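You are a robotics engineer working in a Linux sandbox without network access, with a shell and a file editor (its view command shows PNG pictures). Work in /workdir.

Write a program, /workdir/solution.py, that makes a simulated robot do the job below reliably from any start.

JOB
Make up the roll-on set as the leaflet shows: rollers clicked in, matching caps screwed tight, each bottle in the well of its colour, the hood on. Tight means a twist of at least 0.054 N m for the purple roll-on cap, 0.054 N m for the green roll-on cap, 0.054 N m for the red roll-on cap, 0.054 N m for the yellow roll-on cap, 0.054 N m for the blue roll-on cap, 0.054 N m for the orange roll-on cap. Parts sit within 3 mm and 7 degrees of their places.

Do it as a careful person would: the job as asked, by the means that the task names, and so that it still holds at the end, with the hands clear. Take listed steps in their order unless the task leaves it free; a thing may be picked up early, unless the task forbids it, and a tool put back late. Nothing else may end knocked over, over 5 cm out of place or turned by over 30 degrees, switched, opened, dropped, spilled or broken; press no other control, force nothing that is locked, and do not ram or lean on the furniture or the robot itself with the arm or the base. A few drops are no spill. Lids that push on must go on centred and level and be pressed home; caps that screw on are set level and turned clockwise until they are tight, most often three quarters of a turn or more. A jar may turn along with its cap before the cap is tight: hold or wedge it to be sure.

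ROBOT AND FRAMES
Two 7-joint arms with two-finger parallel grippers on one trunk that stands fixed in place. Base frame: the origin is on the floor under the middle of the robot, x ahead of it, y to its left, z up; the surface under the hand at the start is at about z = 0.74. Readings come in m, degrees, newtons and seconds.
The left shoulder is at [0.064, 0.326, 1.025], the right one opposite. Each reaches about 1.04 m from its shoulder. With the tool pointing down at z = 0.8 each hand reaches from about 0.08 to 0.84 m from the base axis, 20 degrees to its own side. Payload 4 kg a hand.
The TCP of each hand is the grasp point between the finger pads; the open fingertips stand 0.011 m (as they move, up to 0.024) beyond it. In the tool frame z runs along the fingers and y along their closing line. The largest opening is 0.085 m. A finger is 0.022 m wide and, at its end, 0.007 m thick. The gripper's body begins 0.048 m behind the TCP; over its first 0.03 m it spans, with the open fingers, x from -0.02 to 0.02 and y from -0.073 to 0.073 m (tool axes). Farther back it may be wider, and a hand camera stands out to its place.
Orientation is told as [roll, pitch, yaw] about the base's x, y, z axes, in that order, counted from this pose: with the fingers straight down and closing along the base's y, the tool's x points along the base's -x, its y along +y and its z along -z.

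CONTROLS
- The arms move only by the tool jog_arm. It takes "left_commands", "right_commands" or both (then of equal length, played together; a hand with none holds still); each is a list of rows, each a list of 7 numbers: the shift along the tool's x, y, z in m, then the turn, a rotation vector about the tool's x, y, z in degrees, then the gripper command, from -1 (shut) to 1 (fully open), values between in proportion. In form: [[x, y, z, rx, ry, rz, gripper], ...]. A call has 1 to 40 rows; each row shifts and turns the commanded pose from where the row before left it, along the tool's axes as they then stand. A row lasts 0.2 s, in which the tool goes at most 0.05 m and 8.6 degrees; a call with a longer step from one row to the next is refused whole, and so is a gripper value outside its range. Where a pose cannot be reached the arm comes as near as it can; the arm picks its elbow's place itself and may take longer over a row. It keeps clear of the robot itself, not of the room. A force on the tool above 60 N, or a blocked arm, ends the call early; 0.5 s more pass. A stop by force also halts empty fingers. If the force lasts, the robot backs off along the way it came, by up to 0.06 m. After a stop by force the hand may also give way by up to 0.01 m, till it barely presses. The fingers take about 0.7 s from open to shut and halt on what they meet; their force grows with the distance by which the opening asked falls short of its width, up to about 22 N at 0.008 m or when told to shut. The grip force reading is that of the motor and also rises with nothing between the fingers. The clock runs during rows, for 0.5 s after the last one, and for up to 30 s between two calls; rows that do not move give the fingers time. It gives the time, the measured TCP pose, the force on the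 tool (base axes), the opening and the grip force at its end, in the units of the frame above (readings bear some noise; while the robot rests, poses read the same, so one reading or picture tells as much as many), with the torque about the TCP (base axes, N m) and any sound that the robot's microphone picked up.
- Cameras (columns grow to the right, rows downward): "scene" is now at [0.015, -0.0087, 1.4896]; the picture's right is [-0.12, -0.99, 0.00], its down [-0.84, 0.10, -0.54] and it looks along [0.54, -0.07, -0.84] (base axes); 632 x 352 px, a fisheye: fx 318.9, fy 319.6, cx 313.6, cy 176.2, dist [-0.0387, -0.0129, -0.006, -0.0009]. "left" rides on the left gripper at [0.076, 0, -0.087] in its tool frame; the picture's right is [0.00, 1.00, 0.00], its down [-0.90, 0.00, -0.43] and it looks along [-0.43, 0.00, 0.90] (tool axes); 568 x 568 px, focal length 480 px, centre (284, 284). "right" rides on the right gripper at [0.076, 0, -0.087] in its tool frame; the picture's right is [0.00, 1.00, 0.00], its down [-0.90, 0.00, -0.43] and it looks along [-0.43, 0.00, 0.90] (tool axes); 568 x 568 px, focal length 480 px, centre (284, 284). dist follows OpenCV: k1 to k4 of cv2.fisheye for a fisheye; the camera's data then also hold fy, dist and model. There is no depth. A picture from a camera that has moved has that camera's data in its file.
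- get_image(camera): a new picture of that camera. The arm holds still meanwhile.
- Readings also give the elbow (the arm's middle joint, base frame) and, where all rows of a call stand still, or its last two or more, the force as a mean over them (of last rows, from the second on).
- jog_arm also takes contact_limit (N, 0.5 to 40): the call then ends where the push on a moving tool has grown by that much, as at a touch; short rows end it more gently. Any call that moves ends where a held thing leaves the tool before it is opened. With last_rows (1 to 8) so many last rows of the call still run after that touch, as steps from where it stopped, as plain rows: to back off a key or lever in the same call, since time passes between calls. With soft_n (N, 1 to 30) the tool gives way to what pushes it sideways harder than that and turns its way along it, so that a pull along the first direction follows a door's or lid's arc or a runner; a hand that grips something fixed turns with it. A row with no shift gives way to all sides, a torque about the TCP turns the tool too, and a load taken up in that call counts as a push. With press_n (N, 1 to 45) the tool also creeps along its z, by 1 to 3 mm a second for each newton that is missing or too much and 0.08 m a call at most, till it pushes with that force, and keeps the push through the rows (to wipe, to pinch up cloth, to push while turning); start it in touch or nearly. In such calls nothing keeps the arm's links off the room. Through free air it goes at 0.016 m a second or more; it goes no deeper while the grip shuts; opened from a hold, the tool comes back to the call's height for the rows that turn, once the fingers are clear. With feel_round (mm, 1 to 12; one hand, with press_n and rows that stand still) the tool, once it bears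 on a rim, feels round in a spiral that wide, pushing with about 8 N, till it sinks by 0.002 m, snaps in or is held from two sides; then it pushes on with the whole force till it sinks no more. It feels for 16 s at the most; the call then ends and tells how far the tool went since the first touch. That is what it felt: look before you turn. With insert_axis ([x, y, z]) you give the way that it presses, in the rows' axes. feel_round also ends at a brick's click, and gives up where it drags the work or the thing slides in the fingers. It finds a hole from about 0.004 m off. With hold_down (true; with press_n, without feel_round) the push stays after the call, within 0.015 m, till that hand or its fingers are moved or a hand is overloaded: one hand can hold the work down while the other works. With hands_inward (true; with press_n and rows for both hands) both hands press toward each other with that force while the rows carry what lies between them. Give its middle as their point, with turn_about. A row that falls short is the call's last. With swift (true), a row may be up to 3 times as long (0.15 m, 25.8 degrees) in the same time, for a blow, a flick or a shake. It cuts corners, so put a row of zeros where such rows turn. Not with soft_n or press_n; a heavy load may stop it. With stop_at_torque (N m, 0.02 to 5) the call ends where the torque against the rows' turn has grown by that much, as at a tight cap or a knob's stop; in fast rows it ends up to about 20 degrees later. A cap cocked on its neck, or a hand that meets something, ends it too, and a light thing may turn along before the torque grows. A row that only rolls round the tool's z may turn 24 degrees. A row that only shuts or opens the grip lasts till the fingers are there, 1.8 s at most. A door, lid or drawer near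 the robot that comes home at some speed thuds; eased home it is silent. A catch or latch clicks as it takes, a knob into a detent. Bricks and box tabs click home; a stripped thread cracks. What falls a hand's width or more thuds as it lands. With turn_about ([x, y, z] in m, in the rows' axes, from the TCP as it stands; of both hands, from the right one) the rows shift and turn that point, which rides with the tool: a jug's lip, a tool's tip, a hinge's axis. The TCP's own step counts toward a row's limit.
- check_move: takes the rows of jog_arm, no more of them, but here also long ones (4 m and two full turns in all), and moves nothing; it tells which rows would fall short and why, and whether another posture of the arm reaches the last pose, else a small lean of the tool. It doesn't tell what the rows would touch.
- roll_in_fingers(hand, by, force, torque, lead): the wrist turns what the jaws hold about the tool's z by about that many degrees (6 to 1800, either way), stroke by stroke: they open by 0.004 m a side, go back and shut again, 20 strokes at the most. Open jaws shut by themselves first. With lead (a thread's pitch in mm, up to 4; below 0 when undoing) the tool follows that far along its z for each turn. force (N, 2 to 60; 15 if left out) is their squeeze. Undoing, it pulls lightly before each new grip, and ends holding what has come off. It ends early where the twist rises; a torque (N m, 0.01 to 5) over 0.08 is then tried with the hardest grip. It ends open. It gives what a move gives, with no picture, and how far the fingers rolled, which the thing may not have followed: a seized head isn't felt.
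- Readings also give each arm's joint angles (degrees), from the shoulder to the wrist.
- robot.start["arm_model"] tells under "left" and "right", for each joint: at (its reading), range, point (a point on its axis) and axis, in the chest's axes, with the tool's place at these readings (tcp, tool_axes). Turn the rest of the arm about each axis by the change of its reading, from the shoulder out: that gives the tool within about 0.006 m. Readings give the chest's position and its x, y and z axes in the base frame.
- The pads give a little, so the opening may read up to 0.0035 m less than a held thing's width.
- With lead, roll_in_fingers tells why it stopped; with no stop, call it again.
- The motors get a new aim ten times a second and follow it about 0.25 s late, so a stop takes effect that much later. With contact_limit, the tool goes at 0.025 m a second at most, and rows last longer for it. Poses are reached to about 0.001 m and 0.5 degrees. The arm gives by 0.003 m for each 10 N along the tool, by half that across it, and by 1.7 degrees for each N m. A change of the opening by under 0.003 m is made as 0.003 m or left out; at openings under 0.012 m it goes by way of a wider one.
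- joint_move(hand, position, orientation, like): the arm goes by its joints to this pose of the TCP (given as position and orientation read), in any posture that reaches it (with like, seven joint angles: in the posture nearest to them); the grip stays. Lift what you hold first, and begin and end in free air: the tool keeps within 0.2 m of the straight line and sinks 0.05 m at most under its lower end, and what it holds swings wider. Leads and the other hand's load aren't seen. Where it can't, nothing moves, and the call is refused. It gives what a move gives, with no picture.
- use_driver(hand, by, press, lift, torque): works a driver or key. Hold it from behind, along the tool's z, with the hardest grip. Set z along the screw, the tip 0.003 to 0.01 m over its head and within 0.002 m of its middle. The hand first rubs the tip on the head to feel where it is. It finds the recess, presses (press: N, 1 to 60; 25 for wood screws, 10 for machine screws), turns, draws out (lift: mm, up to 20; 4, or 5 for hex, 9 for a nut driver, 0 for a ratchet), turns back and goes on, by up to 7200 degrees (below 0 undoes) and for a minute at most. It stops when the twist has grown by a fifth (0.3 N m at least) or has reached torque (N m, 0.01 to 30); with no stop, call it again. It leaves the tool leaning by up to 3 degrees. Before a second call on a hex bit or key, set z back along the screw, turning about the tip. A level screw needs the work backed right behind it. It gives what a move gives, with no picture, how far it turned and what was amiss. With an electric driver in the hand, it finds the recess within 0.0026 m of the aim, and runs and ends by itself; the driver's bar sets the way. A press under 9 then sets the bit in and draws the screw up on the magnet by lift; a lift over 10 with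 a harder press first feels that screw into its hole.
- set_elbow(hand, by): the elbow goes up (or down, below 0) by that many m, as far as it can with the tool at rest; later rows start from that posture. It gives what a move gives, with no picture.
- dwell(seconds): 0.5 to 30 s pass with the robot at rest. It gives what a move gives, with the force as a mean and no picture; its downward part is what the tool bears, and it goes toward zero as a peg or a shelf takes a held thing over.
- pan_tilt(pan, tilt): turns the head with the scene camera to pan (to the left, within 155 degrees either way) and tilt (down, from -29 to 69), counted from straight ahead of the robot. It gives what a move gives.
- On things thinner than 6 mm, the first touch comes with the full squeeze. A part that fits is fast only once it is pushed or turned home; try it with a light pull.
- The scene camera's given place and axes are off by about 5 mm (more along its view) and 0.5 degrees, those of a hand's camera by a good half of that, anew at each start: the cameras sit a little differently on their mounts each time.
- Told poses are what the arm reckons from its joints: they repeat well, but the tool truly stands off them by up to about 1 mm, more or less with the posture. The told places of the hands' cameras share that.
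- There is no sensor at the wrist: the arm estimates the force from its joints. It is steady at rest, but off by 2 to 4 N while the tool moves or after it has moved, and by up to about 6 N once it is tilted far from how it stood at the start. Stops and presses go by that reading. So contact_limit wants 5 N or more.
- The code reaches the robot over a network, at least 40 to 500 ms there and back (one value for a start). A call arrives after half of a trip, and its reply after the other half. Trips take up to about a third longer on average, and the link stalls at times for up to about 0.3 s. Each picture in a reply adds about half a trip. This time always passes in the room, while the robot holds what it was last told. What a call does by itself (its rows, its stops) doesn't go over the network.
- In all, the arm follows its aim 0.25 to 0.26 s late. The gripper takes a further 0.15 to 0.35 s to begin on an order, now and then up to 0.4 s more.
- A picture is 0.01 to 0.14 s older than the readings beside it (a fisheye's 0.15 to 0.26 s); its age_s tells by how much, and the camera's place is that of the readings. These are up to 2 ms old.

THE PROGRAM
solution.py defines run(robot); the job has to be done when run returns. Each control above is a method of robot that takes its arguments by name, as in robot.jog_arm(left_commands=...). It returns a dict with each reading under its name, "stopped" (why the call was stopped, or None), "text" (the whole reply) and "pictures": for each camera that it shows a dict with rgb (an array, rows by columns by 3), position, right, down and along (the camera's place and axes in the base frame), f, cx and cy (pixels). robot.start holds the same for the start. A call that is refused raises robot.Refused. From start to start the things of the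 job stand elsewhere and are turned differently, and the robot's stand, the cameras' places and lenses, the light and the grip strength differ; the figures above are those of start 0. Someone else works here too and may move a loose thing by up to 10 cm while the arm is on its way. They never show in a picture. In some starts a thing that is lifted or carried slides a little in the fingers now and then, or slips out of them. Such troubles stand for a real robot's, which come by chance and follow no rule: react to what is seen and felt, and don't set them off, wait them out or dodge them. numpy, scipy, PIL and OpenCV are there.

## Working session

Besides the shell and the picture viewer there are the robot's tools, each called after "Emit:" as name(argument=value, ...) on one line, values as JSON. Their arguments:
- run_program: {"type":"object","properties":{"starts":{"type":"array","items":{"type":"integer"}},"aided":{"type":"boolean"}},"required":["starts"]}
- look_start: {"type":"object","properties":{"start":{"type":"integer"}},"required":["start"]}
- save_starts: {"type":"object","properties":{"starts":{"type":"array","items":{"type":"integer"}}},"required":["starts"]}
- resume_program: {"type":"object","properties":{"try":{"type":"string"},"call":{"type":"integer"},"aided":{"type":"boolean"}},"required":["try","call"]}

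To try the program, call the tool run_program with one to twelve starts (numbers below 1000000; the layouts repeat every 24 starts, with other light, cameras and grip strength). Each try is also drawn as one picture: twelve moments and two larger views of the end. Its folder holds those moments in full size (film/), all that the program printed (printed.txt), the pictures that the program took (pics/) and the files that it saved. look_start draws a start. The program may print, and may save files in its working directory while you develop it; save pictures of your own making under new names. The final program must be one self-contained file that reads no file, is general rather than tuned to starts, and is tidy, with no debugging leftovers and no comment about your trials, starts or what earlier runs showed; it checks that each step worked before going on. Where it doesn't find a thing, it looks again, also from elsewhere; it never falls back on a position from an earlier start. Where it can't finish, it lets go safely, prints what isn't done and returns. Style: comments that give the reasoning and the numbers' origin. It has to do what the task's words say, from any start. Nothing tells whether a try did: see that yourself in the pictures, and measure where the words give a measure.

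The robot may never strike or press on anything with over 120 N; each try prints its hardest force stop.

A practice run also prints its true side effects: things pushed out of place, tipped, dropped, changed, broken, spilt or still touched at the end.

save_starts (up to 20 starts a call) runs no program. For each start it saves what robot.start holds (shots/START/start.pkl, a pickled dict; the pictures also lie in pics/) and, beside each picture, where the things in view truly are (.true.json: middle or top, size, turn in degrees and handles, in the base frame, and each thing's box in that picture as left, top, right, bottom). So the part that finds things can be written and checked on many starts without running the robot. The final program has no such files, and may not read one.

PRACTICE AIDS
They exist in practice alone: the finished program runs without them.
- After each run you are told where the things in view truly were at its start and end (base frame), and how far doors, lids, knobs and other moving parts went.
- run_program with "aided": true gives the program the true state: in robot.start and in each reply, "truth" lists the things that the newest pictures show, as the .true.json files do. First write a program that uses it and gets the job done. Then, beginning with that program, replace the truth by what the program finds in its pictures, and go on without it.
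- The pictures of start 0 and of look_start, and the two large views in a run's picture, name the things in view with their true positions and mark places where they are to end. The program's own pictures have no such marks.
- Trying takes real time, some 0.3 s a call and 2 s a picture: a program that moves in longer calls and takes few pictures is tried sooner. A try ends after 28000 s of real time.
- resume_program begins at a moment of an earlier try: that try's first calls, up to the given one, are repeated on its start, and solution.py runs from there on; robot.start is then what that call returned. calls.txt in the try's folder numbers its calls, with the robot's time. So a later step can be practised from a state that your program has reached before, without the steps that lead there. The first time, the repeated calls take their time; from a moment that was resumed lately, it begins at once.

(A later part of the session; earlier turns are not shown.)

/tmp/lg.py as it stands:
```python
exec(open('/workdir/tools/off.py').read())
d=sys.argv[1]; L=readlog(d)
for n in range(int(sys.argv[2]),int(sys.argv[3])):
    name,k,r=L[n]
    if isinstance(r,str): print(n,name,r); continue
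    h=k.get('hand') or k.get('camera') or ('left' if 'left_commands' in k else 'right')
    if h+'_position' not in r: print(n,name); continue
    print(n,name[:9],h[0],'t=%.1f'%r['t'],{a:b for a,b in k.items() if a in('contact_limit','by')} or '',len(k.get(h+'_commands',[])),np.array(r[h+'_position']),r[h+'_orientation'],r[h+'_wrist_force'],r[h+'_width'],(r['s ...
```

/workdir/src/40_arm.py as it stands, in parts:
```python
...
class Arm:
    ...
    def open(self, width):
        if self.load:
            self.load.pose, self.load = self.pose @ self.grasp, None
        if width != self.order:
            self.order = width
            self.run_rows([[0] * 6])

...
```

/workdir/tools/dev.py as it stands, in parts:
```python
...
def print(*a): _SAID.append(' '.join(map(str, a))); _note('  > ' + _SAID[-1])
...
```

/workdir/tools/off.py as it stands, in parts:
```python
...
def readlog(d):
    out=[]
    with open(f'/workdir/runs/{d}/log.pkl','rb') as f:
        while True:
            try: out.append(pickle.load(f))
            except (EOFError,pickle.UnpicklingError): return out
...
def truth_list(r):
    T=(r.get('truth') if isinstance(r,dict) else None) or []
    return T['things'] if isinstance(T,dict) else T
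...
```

```bash
cd /workdir && python3 /tmp/lg.py 027_start20 1355 1409 | cut -c1-170
```

```text
1355 get_image
1356 jog_arm l t=2706.1  4 [ 0.5146 -0.0797  0.8136] [0.0, 81.9, -179.9] [-2.2, -1.9, 1.7] 0.0264  
1357 get_image
1358 jog_arm l t=2707.7  3 [ 0.5337 -0.0445  0.8015] [1.0, 82.4, -179.0] [-3.0, -1.2, 2.7] 0.0264  
1359 jog_arm l t=2708.7  2 [ 0.5533 -0.0451  0.7985] [-3.0, 81.9, 177.1] [-1.0, -1.3, 1.6] 0.0264  
1360 jog_arm l t=2710.9 {'contact_limit': 8} 8 [ 0.5871 -0.0452  0.7942] [0.5, 82.0, -179.5] [-4.0, -1.3, 3.1] 0.0264  
1361 jog_arm l t=2711.9  2 [ 0.5884 -0.0457  0.7941] [-0.3, 82.0, 179.8] [-5.4, -0.8, 4.0] 0.0264  
1362 jog_arm l t=2712.9  2 [ 0.5905 -0.0457  0.7937] [-0.1, 82.1, 179.9] [-6.0, -1.0, 5.1] 0.0264  
1363 jog_arm l t=2713.9  2 [ 0.5935 -0.0457  0.7938] [-0.1, 82.2, 179.9] [-2.5, 0.0, 6.7] 0.0264  
1364 jog_arm l t=2715.0  2 [ 0.594  -0.0456  0.7939] [0.8, 82.1, -179.4] [-4.2, -0.9, 7.8] 0.0264  
1365 jog_arm l t=2716.0  2 [ 0.594  -0.0453  0.7939] [1.4, 82.1, -178.9] [-2.0, -2.5, 7.2] 0.0264  
1366 jog_arm l t=2717.0  2 [ 0.5941 -0.045   0.7937] [1.1, 82.3, -178.8] [-2.7, -2.1, 8.6] 0.0264  
1367 jog_arm l t=2718.0  2 [ 0.5943 -0.0453  0.7938] [-1.0, 81.8, 179.1] [-2.3, -0.8, 9.5] 0.0264  
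1368 jog_arm l t=2719.9  1 [ 0.5948 -0.0443  0.7939] [-1.9, 81.9, 178.1] [-2.8, -0.8, 11.5] 0.0196  
1369 jog_arm l t=2721.6  5 [ 0.5923 -0.0445  0.7991] [0.8, 81.1, -179.3] [-2.0, 0.1, 1.5] 0.0196  
1370 jog_arm l t=2723.4  6 [ 0.5931 -0.0449  0.8079] [0.6, 82.2, -179.4] [-2.9, -1.3, 2.6] 0.0196  
1371 jog_arm l t=2724.4  2 [ 0.5931 -0.0452  0.8077] [0.6, 82.2, -179.4] [-2.5, -1.4, 2.4] 0.0196  
1372 jog_arm r t=2725.7  1 [ 0.3308 -0.4701  1.0406] [0.0, 15.1, 160.1] [-1.5, 0.2, 0.9] 0.0276  
1373 joint_mov r t=2732.0  0 [ 0.5951 -0.1544  0.9443] [-8.5, -4.6, -164.5] [-0.8, 0.6, -0.5] 0.0276  
1374 joint_mov r t=2734.0  0 [ 0.5924 -0.0147  0.9547] [0.0, 0.2, -150.1] [-1.5, 0.4, 0.5] 0.0276  
1375 jog_arm r t=2735.1  2 [ 0.5925 -0.0149  0.9547] [-0.1, 0.2, -150.1] [-1.7, 0.3, 0.6] 0.0276  
1376 get_image
1377 jog_arm r t=2736.7  4 [ 0.6279 -0.0759  0.9543] [0.0, -0.5, -150.1] [-1.7, 2.0, 0.7] 0.0276  
1378 get_image
1379 jog_arm r t=2738.4  4 [ 0.6138 -0.0439  0.8997] [-0.1, 0.0, -149.9] [-1.1, 0.4, 2.1] 0.0276  
1380 jog_arm r t=2739.4  2 [ 0.6133 -0.0439  0.8942] [-0.1, 0.0, -149.9] [-1.6, 2.2, 1.5] 0.0276  
1381 jog_arm r t=2741.0 {'contact_limit': 8} 5 [ 0.6137 -0.0439  0.8754] [-0.1, 0.0, -149.9] [-1.0, 3.3, 1.5] 0.0276  
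1382 jog_arm r t=2742.0  2 [ 0.6132 -0.0433  0.8736] [0.4, 0.1, -149.9] [-0.4, 2.9, 1.0] 0.0276  
1383 jog_arm r t=2743.1  2 [ 0.6135 -0.0443  0.8715] [-0.3, 0.0, -149.9] [-2.2, 2.3, 0.6] 0.0276  
1384 jog_arm r t=2744.1  2 [ 0.6136 -0.044   0.8686] [0.3, 0.1, -150.3] [-1.9, 1.3, 1.8] 0.0276  
1385 roll_in_f r t=2776.4 {'by': 360} 0 [ 0.6131 -0.0438  0.8654] [0.0, 0.0, -150.5] [-1.8, 1.5, 0.7] 0.03  
1386 roll_in_f r t=2815.6 {'by': 360} 0 [ 0.6133 -0.0447  0.8628] [-0.6, 0.1, -149.4] [-2.4, 2.8, 0.3] 0.03 the twist at the wrist rose to the torque asked fo 
1387 roll_in_f r t=2826.9 {'by': 360} 0 [ 0.6135 -0.0447  0.8625] [-0.7, 0.2, -155.5] [-2.1, 1.9, 0.3] 0.0308 the twist at the wrist rose to the torque asked fo 
1388 jog_arm r t=2828.6  5 [ 0.6133 -0.045   0.9033] [-0.7, 0.2, -155.4] [-1.4, 1.4, 0.5] 0.0308  
1389 joint_mov r t=2830.0  0 [ 0.5923 -0.0148  0.9543] [0.0, 0.1, -149.9] [-1.7, 1.7, 0.9] 0.0308  
1390 jog_arm r t=2831.0  2 [ 0.5924 -0.0148  0.9548] [0.0, 0.1, -149.9] [-1.4, 1.7, 1.1] 0.0308  
1391 get_image
1392 jog_arm r t=2832.6  4 [ 0.6279 -0.0761  0.9552] [0.1, -0.1, -150.3] [-1.7, 1.7, 1.2] 0.0308  
1393 get_image
1394 joint_mov r t=2837.9  0 [ 0.4573 -0.4057  1.0291] [-16.1, 4.0, 170.3] [-0.9, 1.2, 1.2] 0.0308  
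1395 joint_mov r t=2840.8  0 [ 0.3298 -0.4705  1.0405] [0.2, 15.1, 160.0] [-0.7, 2.0, 1.2] 0.0308  
1396 jog_arm r t=2841.8  2 [ 0.3299 -0.4692  1.0395] [-0.3, 14.9, 159.8] [-1.6, 1.0, 1.3] 0.0308  
1397 jog_arm l t=2843.0  3 [ 0.5931 -0.0453  0.8054] [-0.4, 81.9, 179.4] [-0.8, -1.7, 0.6] 0.0196  
1398 jog_arm l t=2845.2 {'contact_limit': 6} 8 [ 0.5933 -0.0454  0.7941] [-0.4, 82.4, 180.0] [-1.4, -2.1, 4.2] 0.0196  
1399 jog_arm l t=2846.3 {'contact_limit': 6} 2 [ 0.5932 -0.0453  0.794 ] [-0.9, 82.3, 179.0] [-1.8, -0.5, 5.8] 0.0196  
1400 jog_arm l t=2848.2  1 [ 0.593  -0.0453  0.794 ] [-1.5, 82.4, 178.4] [-2.4, -0.8, 1.9] 0.0264  
1401 jog_arm l t=2850.0  6 [ 0.543  -0.0451  0.7991] [-1.4, 81.9, 178.5] [-2.7, -1.1, 2.3] 0.0264  
1402 jog_arm l t=2851.2  1 [ 0.543  -0.045   0.7987] [-1.5, 81.9, 178.4] [-2.5, -1.1, 2.4] 0.0264  
1403 jog_arm l t=2852.8  4 [ 0.5433 -0.0443  0.8582] [-1.3, 81.8, 178.6] [-2.1, 0.2, 1.6] 0.0264  
1404 joint_mov l t=2854.0  0 [ 0.5181 -0.0454  0.8583] [-1.3, 81.9, 178.6] [-2.7, -1.5, 1.6] 0.0264  
1405 jog_arm l t=2855.2  3 [ 0.5183 -0.0445  0.813 ] [2.3, 82.2, -177.8] [-1.4, -1.4, 0.4] 0.0264  
1406 get_image
1407 jog_arm l t=2856.8  4 [ 0.5185 -0.1157  0.8138] [-1.1, 81.8, 179.3] [-1.6, -2.0, 1.4] 0.0264  
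1408 get_image
```

```bash
cd /workdir && ls runs/027_start20 runs/027_start20/film | head -80 | tr '\n' ' '; python3 - <<'EOF'
exec(open('/workdir/tools/off.py').read())
L=readlog('027_start20')
T=L[0][2]['truth']; print(type(T), T.keys() if isinstance(T,dict) else set(k for t in T for k in t))
for t in truth_list(L[0][2]):
    if 'plinth' in t['name'] or 'block' in t['name'] or 'hood' in t['name']: print(t)
EOF
```

```text
runs/027_start20: calls.txt film film.png foreign1110.npy foreign1242.npy foreign78.npy log.pkl notes.txt pics printed.txt solution.py state1110.pkl state122.pkl state1242.pkl state1291.pkl state1350.pkl state1401.pkl state1454.pkl state1506.pkl state151.pkl state180.pkl state208.pkl state236.pkl state264.pkl state296.pkl state335.pkl state345.pkl state385.pkl state395.pkl state434.pkl state444.pkl state483.pkl state493.pkl state544.pkl state556.pkl state589.pkl state624.pkl state634.pkl state679.pkl state723.pkl state771.pkl state78.pkl state814.pkl state848.pkl state882.pkl state934.pkl state981.pkl  runs/027_start20/film: 00_0s.png 01_58s.png 02_121s.png 03_301s.png 04_471s.png 05_735s.png 06_1006s.png 07_1238s.png 08_1539s.png 09_2138s.png 10_2665s.png 11_3233s.png <class 'list'> {'size', 'centre', 'yaw', 'tilt', 'foot_top_z', 'name'}
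{'name': 'dark wooden plinth', 'centre': [0.604, -0.026, 0.747], 'size': [0.236, 0.06, 0.014], 'yaw': -90.0, 'tilt': 0, 'foot_top_z': [0.74, 0.754]}
{'name': 'bamboo well block', 'centre': [0.335, -0.078, 0.755], 'size': [0.216, 0.038, 0.03], 'yaw': 84.0, 'tilt': 0, 'foot_top_z': [0.74, 0.77]}
{'name': 'clear display hood', 'centre': [0.755, -0.046, 0.794], 'size': [0.224, 0.046, 0.108], 'yaw': -88.0, 'tilt': 0, 'foot_top_z': [0.74, 0.848]}
```

View /workdir/runs/027_start20/film.png

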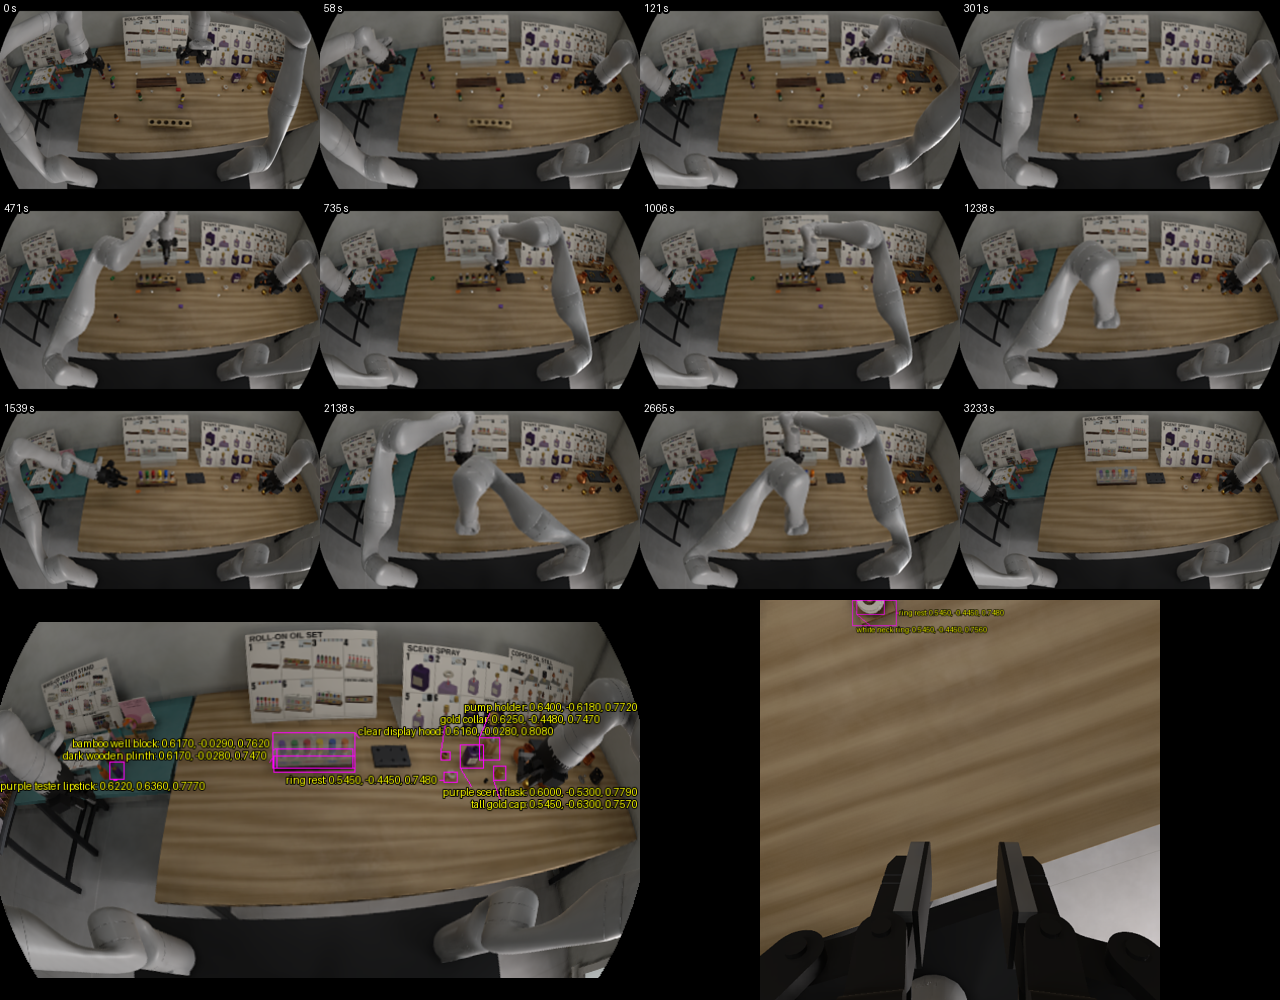

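```bash
cd /workdir && sed -n '/def solve/,/^def calibrate/p' src/30_vision.py | tail -22; grep -h "fingers rolled\|roll_in" -r runs/027_start1/notes.txt | head -3; python3 - <<'EOF'
exec(open('/workdir/tools/off.py').read())
L=readlog('027_start20'); r=L[1013][2]; print([k for k in r if 'left' not in k and 'right' not in k]); print(r['text'][:600])
EOF
```

```text
                pose = place((trial * spread)[:-1])
                return trial[-1] * spread[-1] + np.concatenate([
                    ((view.project(pose.apply(points)) - targets) * normals).sum(1)
                    for view, points, normals, targets, _ in edges])

            errors = misfit(x)
            slopes = np.array([misfit(x + 0.01 * way) - errors for way in np.eye(len(x))]) / 0.01
            step = np.zeros(len(x))
            for _ in range(6):
                weights = np.concatenate([edge[4] for edge in edges]) / (1 + ((errors + step @ slopes) * 3 / reach) ** 2)
                step = -np.linalg.solve(slopes * weights @ slopes.T + np.eye(len(x)), slopes * weights @ errors + x)
            x += step
        return (x * spread)[:-1]

    def refine(self, pose, shift=0.006, spin=3.0, rise=0.0):
        """The pose, shifted and turned on the table to fit; its height may change by about rise."""
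        pose = self.settle(pose, shift, spin)
        x = self.solve(lambda x: self.moved(pose, x[:3], x[3]), [0.003, 0.003, rise, spin], (4, 3, 2, 2))
        return self.moved(pose, x[:3], x[3])


def calibrate(camera, shots):
     [1171 roll_in_fingers]   z=0.8670 F=[-1.7, -3.0, 2.2] 360.0
     [1172 roll_in_fingers] the twist at the wrist rose to the torque asked for  z=0.8644 F=[-2.2, -0.5, 0.7] 341.0
     [1173 roll_in_fingers] the twist at the wrist rose to the torque asked for  z=0.8647 F=[-0.4, -2.1, 3.1] 2.0
['stopped', 'text', 't', 'chest position', 'chest axes', 'head pan, tilt', 'fingers rolled', 'strokes', 'truth', 'pictures']
t: 1858.2
left_position: [0.6072, 0.0255, 0.8676]
left_orientation: [-0.1, -0.5, 28.1]
left_wrist_force: [1.2, -0.6, 2.0]
left_mean force: [1.12, -0.46, 1.93]
left_moment: [-0.06, 0.07, 0.07]
left_width: 0.0308
left_grasp_force: 0.1
left_joint angles: [17.8, 54.6, -27.8, 58.1, 24.0, 71.9, 109.4]
left_elbow: [0.3871, 0.231, 1.271]
right_position: [0.5895, 0.0262, 0.8087]
right_orientation: [-0.7, 81.8, 179.3]
right_wrist_force: [-1.8, 0.0, -0.5]
right_mean force: [-1.92, -0.17, -0.31]
right_moment: [-0.2, -0.42, 0.13]
right_width: 0.0196
right_grasp_force: 35.2
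right_joint angles: [54.0, 70.7, 
```

```bash
cd /workdir; ls; wc -l src/*.py; cat src/00_head.py src/10_geometry.py src/20_room.py
```

```text
__pycache__
pics
runs
shots
solution.py
src
start0
tools
    44 src/00_head.py
   213 src/10_geometry.py
   108 src/20_room.py
   567 src/30_vision.py
   320 src/40_arm.py
   152 src/50_plan.py
   570 src/60_job.py
  1974 total
"""Makes up the roll-on set in the leaflet's order: block, bottles, rollers, caps, hood.

Lengths are in m and angles in degrees. The sizes of the kit's parts were measured in
pictures and between the fingers; their places are always found with the hand cameras.
"""
import collections
import functools
import itertools
import math

import cv2
import numpy as np
from scipy import ndimage
from scipy.spatial import cKDTree
from scipy.spatial.transform import Rotation

TABLE = 0.74
UP = np.array([0.0, 0.0, 1.0])
FULL_OPENING = 0.085

# Length, width and height of the kit's three boxes. The hood's height is without its knob.
PLINTH = (0.236, 0.060, 0.014)
BLOCK = (0.216, 0.038, 0.030)
HOOD = (0.224, 0.046, 0.090)
RECESS_DEPTH = 0.007
KNOB_RADIUS, KNOB_HEIGHT = 0.009, 0.018
WELL_STEPS = (np.arange(6) - 2.5) * 0.035
WELL_RADIUS, WELL_DEPTH = 0.0115, 0.020

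# Heights in the made-up set.
BLOCK_SEAT = TABLE + PLINTH[2] - RECESS_DEPTH
BLOCK_TOP = BLOCK_SEAT + BLOCK[2]
BOTTLE_SEAT = BLOCK_TOP - WELL_DEPTH
BOTTLE_HEIGHT = 0.062
NECK_TOP = BOTTLE_SEAT + BOTTLE_HEIGHT
HOOD_SEAT = TABLE + PLINTH[2]

COLOURS = ("purple", "green", "red", "yellow", "blue", "orange")


class Trouble(Exception):
    """A step did not work; the message says how."""


# ---------------------------------------------------------------- geometry

def turn(axis, degrees):
    return Rotation.from_euler(axis, degrees, degrees=True).as_matrix()


def wrap(degrees):
    return (degrees + 180) % 360 - 180


def level_way(heading):
    return np.array([math.cos(math.radians(heading)), math.sin(math.radians(heading)), 0.0])


def heading_of(vector):
    return math.degrees(math.atan2(vector[1], vector[0]))


class Pose:
    """A place and three axes (the columns of R)."""

    def __init__(self, p, R=np.eye(3)):
        self.p = np.array(p, float)
        self.R = R

    def __matmul__(self, other):
        return Pose(self.p + self.R @ other.p, self.R @ other.R)

    def __add__(self, shift):
        return Pose(self.p + shift, self.R)

    def inverse(self):
        return Pose(-self.R.T @ self.p, self.R.T)

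    def apply(self, points):
        return points @ self.R.T + self.p

    @property
    def yaw(self):
        return heading_of(self.R[:, 0])


def standing(x, y, z, yaw=0.0):
    return Pose([x, y, z], turn("z", yaw))


def lying(x, y, z, heading):
    """A round part on its side; its own z, which is up in the set, points along the heading."""
    return Pose([x, y, z], turn("z", heading) @ turn("y", 90))


def level_motion(before, after):
    """The shift and turn on the table that take one pose to another."""
    R = turn("z", heading_of((after.R @ before.R.T)[:, 0]))
    return Pose((after.p - R @ before.p) * [1, 1, 0], R)


def tool_axes(heading, tilt=0.0, roll=0.0):
    """Tilt 0 points down with the camera toward the heading; tilt 90 is level with the camera on top."""
    return turn("yxz", [-tilt, roll, heading]) @ np.diag([1.0, -1, -1])


# The robot counts its angles from this pose of the tool.
TOOL_ZERO = np.diag([-1.0, 1, -1])
# A frame for the tool in which its closing line is upright: what slides between the pads moves level in it.
SLIDING = Pose([0, 0, 0], turn("x", 90))


def axes_from_angles(angles):
    return turn("xyz", angles) @ TOOL_ZERO


def angles_from_axes(R):
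    """Roll, pitch and yaw; roll is worked out last, so a level tool (pitch 90) is no special case."""
    M = R @ TOOL_ZERO
    yaw = heading_of(M[:, 0])
    pitch = math.degrees(math.atan2(-M[2, 0], math.hypot(M[0, 0], M[1, 0])))
    rest = (turn("z", yaw) @ turn("y", pitch)).T @ M
    return [math.degrees(math.atan2(rest[2, 1], rest[1, 1])), pitch, yaw]


def ring(radius, height=0.0, count=32):
    a = np.linspace(0, 2 * np.pi, count, endpoint=False)
    return np.c_[radius * np.cos(a), radius * np.sin(a), np.full(count, height)]


def lathe(*profile):
    """Points on a round solid, from (height, radius) pairs in mm."""
    return np.vstack([ring(r / 1000, h / 1000) for h, r in profile])


def lattice(xs, ys, zs, pitch):
    """Points that fill a box, its corners included."""
    ticks = [np.linspace(a, b, int(math.ceil(abs(b - a) / pitch)) + 1) for a, b in (xs, ys, zs)]
    return np.array(list(itertools.product(*ticks)))


def box_points(size, pitch=1.0):
    return lattice((-size[0] / 2, size[0] / 2), (-size[1] / 2, size[1] / 2), (0, size[2]), pitch)


class Chain:
    """An arm as shoulder, elbow and wrist. That is within a centimetre of the real one:
    enough to choose postures and to check paths."""

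    def __init__(self, start, name):
        model = start["arm_model"][name]
        point, axis, tcp = np.array(model["point"]), np.array(model["axis"]), np.array(model["tcp"])
        self.shoulder = np.array(start["chest position"]) + [point[0, 0], point[0, 1], point[1, 2]]
        links = np.array([UP, point[3] - point[1], point[5] - point[3], tcp - point[5]])
        self.upper, self.fore, self.hand = np.linalg.norm(links[1:], axis=1)
        self.sign = np.ones(7)
        self.sign[::2] = np.sign((links * axis[::2]).sum(1))
        self.limit = np.array(model["range"])[:, 1]
        # 3 mm short of straight leaves the elbow bent by 10 degrees.
        self.reach = self.upper + self.fore - 0.003

    def forward(self, joints):
        """Elbows, wrists, TCPs and tool axes for rows of joint angles."""
        a = np.atleast_2d(joints) * self.sign
        first = turn("ZY", a[:, :2])
        second = first @ turn("ZY", a[:, 2:4])
        third = second @ turn("ZYZ", a[:, 4:])
        elbow = self.shoulder + self.upper * first[:, :, 2]
        wrist = elbow + self.fore * second[:, :, 2]
        return elbow, wrist, wrist + self.hand * third[:, :, 2], third * [-1, -1, 1]

    def stretch(self, pose):
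        return np.linalg.norm(pose.p - self.hand * pose.R[:, 2] - self.shoulder)

    def postures(self, pose):
        """All joint angles within range that give the pose, with the elbow above the arm's line and off the trunk."""
        span = self.stretch(pose)
        if not 0.27 < span < self.reach:
            return np.zeros((0, 7))
        wrist = pose.p - self.hand * pose.R[:, 2]
        line = (wrist - self.shoulder) / span
        rise = UP - line * line[2]
        rise /= np.linalg.norm(rise)
        foot = (self.upper ** 2 - self.fore ** 2 + span ** 2) / (2 * span)
        swivel = np.radians(np.arange(-60, 61, 2.0))[:, None]
        elbow = self.shoulder + foot * line + math.sqrt(self.upper ** 2 - foot ** 2) * (
            np.cos(swivel) * rise + np.sin(swivel) * np.cross(line, rise))
        upper, fore = (elbow - self.shoulder) / self.upper, (wrist - elbow) / self.fore
        hinge = np.cross(upper, fore)
        hinge /= np.linalg.norm(hinge, axis=1)[:, None]
        a1 = np.arctan2(upper[:, 1], upper[:, 0])
        across = np.c_[-np.sin(a1), np.cos(a1), 0 * a1]
        a3 = np.arctan2((np.cross(across, hinge) * upper).sum(1), (across * hinge).sum(1))
        arm = np.c_[a1, np.arccos(upper[:, 2]), a3, np.arccos((upper * fore).sum(1))]
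        M = np.stack([np.cross(hinge, fore), hinge, fore], 1) @ (pose.R * [-1, -1, 1])
        hand = np.c_[np.arctan2(M[:, 1, 2], M[:, 0, 2]), np.arccos(np.clip(M[:, 2, 2], -1, 1)),
                     np.arctan2(M[:, 2, 1], -M[:, 2, 0])]
        flipped = hand * [1, -1, 1] + [np.pi, 0, np.pi]
        joints = wrap(np.degrees(np.r_[np.c_[arm, hand], np.c_[arm, flipped]]) * self.sign)
        clear = np.tile(self.off_trunk(elbow, wrist, pose.p) > 0.015, 2)
        return joints[clear & (abs(joints) < self.limit - 4).all(1)]

    @staticmethod
    def off_trunk(elbow, wrist, tcp):
        """How far the forearm and the hand keep outside a column that takes in the trunk and the head."""
        limbs = np.array(np.broadcast_arrays(elbow, (elbow + wrist) / 2, wrist, (wrist + tcp) / 2, tcp))
        return np.hypot(limbs[..., 0] + 0.07, limbs[..., 1]).min(0) - 0.135

    def strain(self, joints):
        """How awkward postures are: elbow swung out, forearm twisted, joints near their ends."""
        near_end = np.maximum(0, 18 - (self.limit - abs(joints)))
        return ((joints[..., 2] / 50) ** 2 + (joints[..., 4] / 80) ** 2 + (near_end ** 2).sum(-1) / 50
                + np.maximum(0, 25 - joints[..., 3]) ** 2 / 100)

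    def posture(self, pose, near=None):
        """The easiest posture for the pose, or the one nearest to given angles; None if there is none."""
        joints = self.postures(pose)
        if not len(joints):
            return None
        cost = self.strain(joints) if near is None else ((joints - near) ** 2).sum(1)
        return joints[cost.argmin()]

    def within_reach(self, pose):
        """The pose, leaned toward the shoulder about the TCP as far as the reach asks for."""
        axis = np.cross(pose.R[:, 2], pose.p - self.shoulder)
        axis /= np.linalg.norm(axis)
        for lean in range(60):
            leaned = Pose(pose.p, Rotation.from_rotvec(axis * lean, degrees=True).as_matrix() @ pose.R)
            if self.stretch(leaned) < self.reach - 0.002:
                break
        return leaned


def tip_length(opening):
    """How far the fingertips stand beyond the TCP: they swing on 57 mm links."""
    return 0.0103 + math.sqrt(0.0571 ** 2 - (opening / 2 - 0.0049) ** 2) - 0.043


def finger_boxes(opening):
    """(x, y, z) ranges, in tool axes, of the tip, root and links of both fingers."""
    tip, half = tip_length(opening), opening / 2
    boxes = [((-0.011, 0.011), (half, half + 0.008), (tip - 0.018, tip)),
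             ((-0.0125, 0.0125), (half, half + 0.014), (tip - 0.04, tip - 0.018)),
             ((-0.019, 0.019), (half, half + 0.032), (tip - 0.065, tip - 0.04)),
             ((-0.02, 0.02), (0.0, max(0.064, half + 0.032)), (-0.09, -0.05))]
    return boxes + [(x, (-y[1], -y[0]), z) for x, y, z in boxes]


@functools.lru_cache(64)
def hand_points(opening):
    """The hand from fingertips to wrist joint, with the camera's housing."""
    fingers = [lattice(*box, 0.008 if box[2][1] > -0.005 else 0.016) for box in finger_boxes(opening)]
    body = [ring(0.04 if z > -0.14 else 0.047, z, 12) for z in np.arange(-0.085, -0.35, -0.03)]
    camera = lattice((0.045, 0.095), (-0.047, 0.047), (-0.12, -0.075), 0.025)
    return np.vstack(fingers + body + [camera])


# ---------------------------------------------------------------- what stands on the table

# Round parts: radius, and the ends along their own z. A bottle's origin is its bottom,
# a roller's the shoulder that seats on the neck, a cap's its open end.
ROUND = {"bottle": (0.010, 0.0, BOTTLE_HEIGHT), "roller": (0.00665, -0.007, 0.012), "cap": (0.0098, 0.0, 0.025)}
BOXES = {"plinth": PLINTH, "block": BLOCK, "hood": HOOD}


class Thing:
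    """A part of the set. A box has its origin in the middle of its bottom and x along its length."""

    def __init__(self, kind, pose, colour=None):
        self.kind, self.pose, self.colour = kind, pose, colour
        # How surely it is known which way round the part lies.
        self.lead = 0.0
        # Fitted: in its place in the set. Fast: clicked in or screwed tight.
        self.fitted = self.fast = False
        # For a cap: how far it is screwed down, and whether it has jammed on the way.
        self.sunk, self.cocked = 0.0, False

    def __str__(self):
        return f"{self.colour} {self.kind}" if self.colour else self.kind

    @property
    def middle(self):
        low, high = ROUND[self.kind][1:] if self.kind in ROUND else (0, BOXES[self.kind][2])
        return self.pose.p + self.pose.R[:, 2] * (low + high) / 2

    @property
    def lies(self):
        return abs(self.pose.R[2, 2]) < 0.5

    def points(self):
        """Its skin, in its own axes."""
        if self.kind in BOXES:
            return box_points(BOXES[self.kind], 0.03)
        radius, low, high = ROUND[self.kind]
        return np.vstack([ring(radius, z, 8) for z in np.linspace(low, high, 4)])

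    def distance(self, points):
        own = self.pose.inverse().apply(points)
        if self.kind in ROUND:
            radius, low, high = ROUND[self.kind]
            out = np.c_[np.hypot(own[:, 0], own[:, 1]) - radius, np.maximum(low - own[:, 2], own[:, 2] - high)]
        else:
            half = np.array(BOXES[self.kind]) / 2
            out = abs(own - half * UP) - half
        gap = np.linalg.norm(np.maximum(out, 0), axis=1) + np.minimum(out.max(1), 0)
        if self.kind == "hood":
            knob = np.linalg.norm(own - UP * (HOOD[2] + KNOB_HEIGHT / 2), axis=1) - KNOB_HEIGHT * 0.8
            gap = np.minimum(gap, knob)
        return gap


# The part of the table that is searched and mapped: x range, y range.
AREA = ((0.22, 0.96), (-0.66, 0.54))
VOXEL, LEEWAY = 0.005, 0.002


class Room:
    """The set's parts, and the distance to everything else: leaflets, holders, other kits."""

    def __init__(self):
        self.things = []
        self.foreign = None
        self.table = None
        # The map errs on the safe side by up to a voxel; so much of that is given up.
        self.leeway = LEEWAY

    def all(self, kind, colour=None):
        return [t for t in self.things if t.kind == kind and colour in (None, t.colour)]

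    def one(self, kind, colour=None):
        return next(iter(self.all(kind, colour)), None)

    def fitted(self, kind, colour=None):
        return next((t for t in self.all(kind, colour) if t.fitted), None)

    def move_set(self, motion):
        for thing in self.things:
            if thing.fitted:
                thing.pose = motion @ thing.pose

    def on_table(self, points):
        cells = (points[:, :2] - [AREA[0][0], AREA[1][0]]) / VOXEL
        return ndimage.map_coordinates(self.table.astype(np.uint8), cells.T, order=0).all()

    def set_heights(self, heights):
        """Takes a map of the foreign things' heights over the table, one cell a voxel."""
        filled = heights[:, :, None] > (np.arange(80) + 0.5) * VOXEL
        self.foreign = ndimage.distance_transform_edt(~filled).astype(np.float32) * VOXEL - VOXEL / 2

    def clearance(self, points, skip=()):
        """The least distance from the points to anything but the table top and the things skipped."""
        least = 0.2
        if self.foreign is not None:
            cells = (points - [AREA[0][0], AREA[1][0], TABLE + VOXEL / 2]) / VOXEL
            least = min(least, ndimage.map_coordinates(self.foreign, cells.T, order=1, mode="nearest").min() + self.leeway)
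        low = points[points[:, 2] < TABLE + 0.2]
        if len(low):
            corners = low.min(0), low.max(0)
            for thing in self.things:
                away = np.linalg.norm(thing.middle - np.clip(thing.middle, *corners))
                if thing not in skip and away - (0.04 if thing.kind in ROUND else 0.13) < least:
                    least = min(least, thing.distance(low).min())
        return least
```

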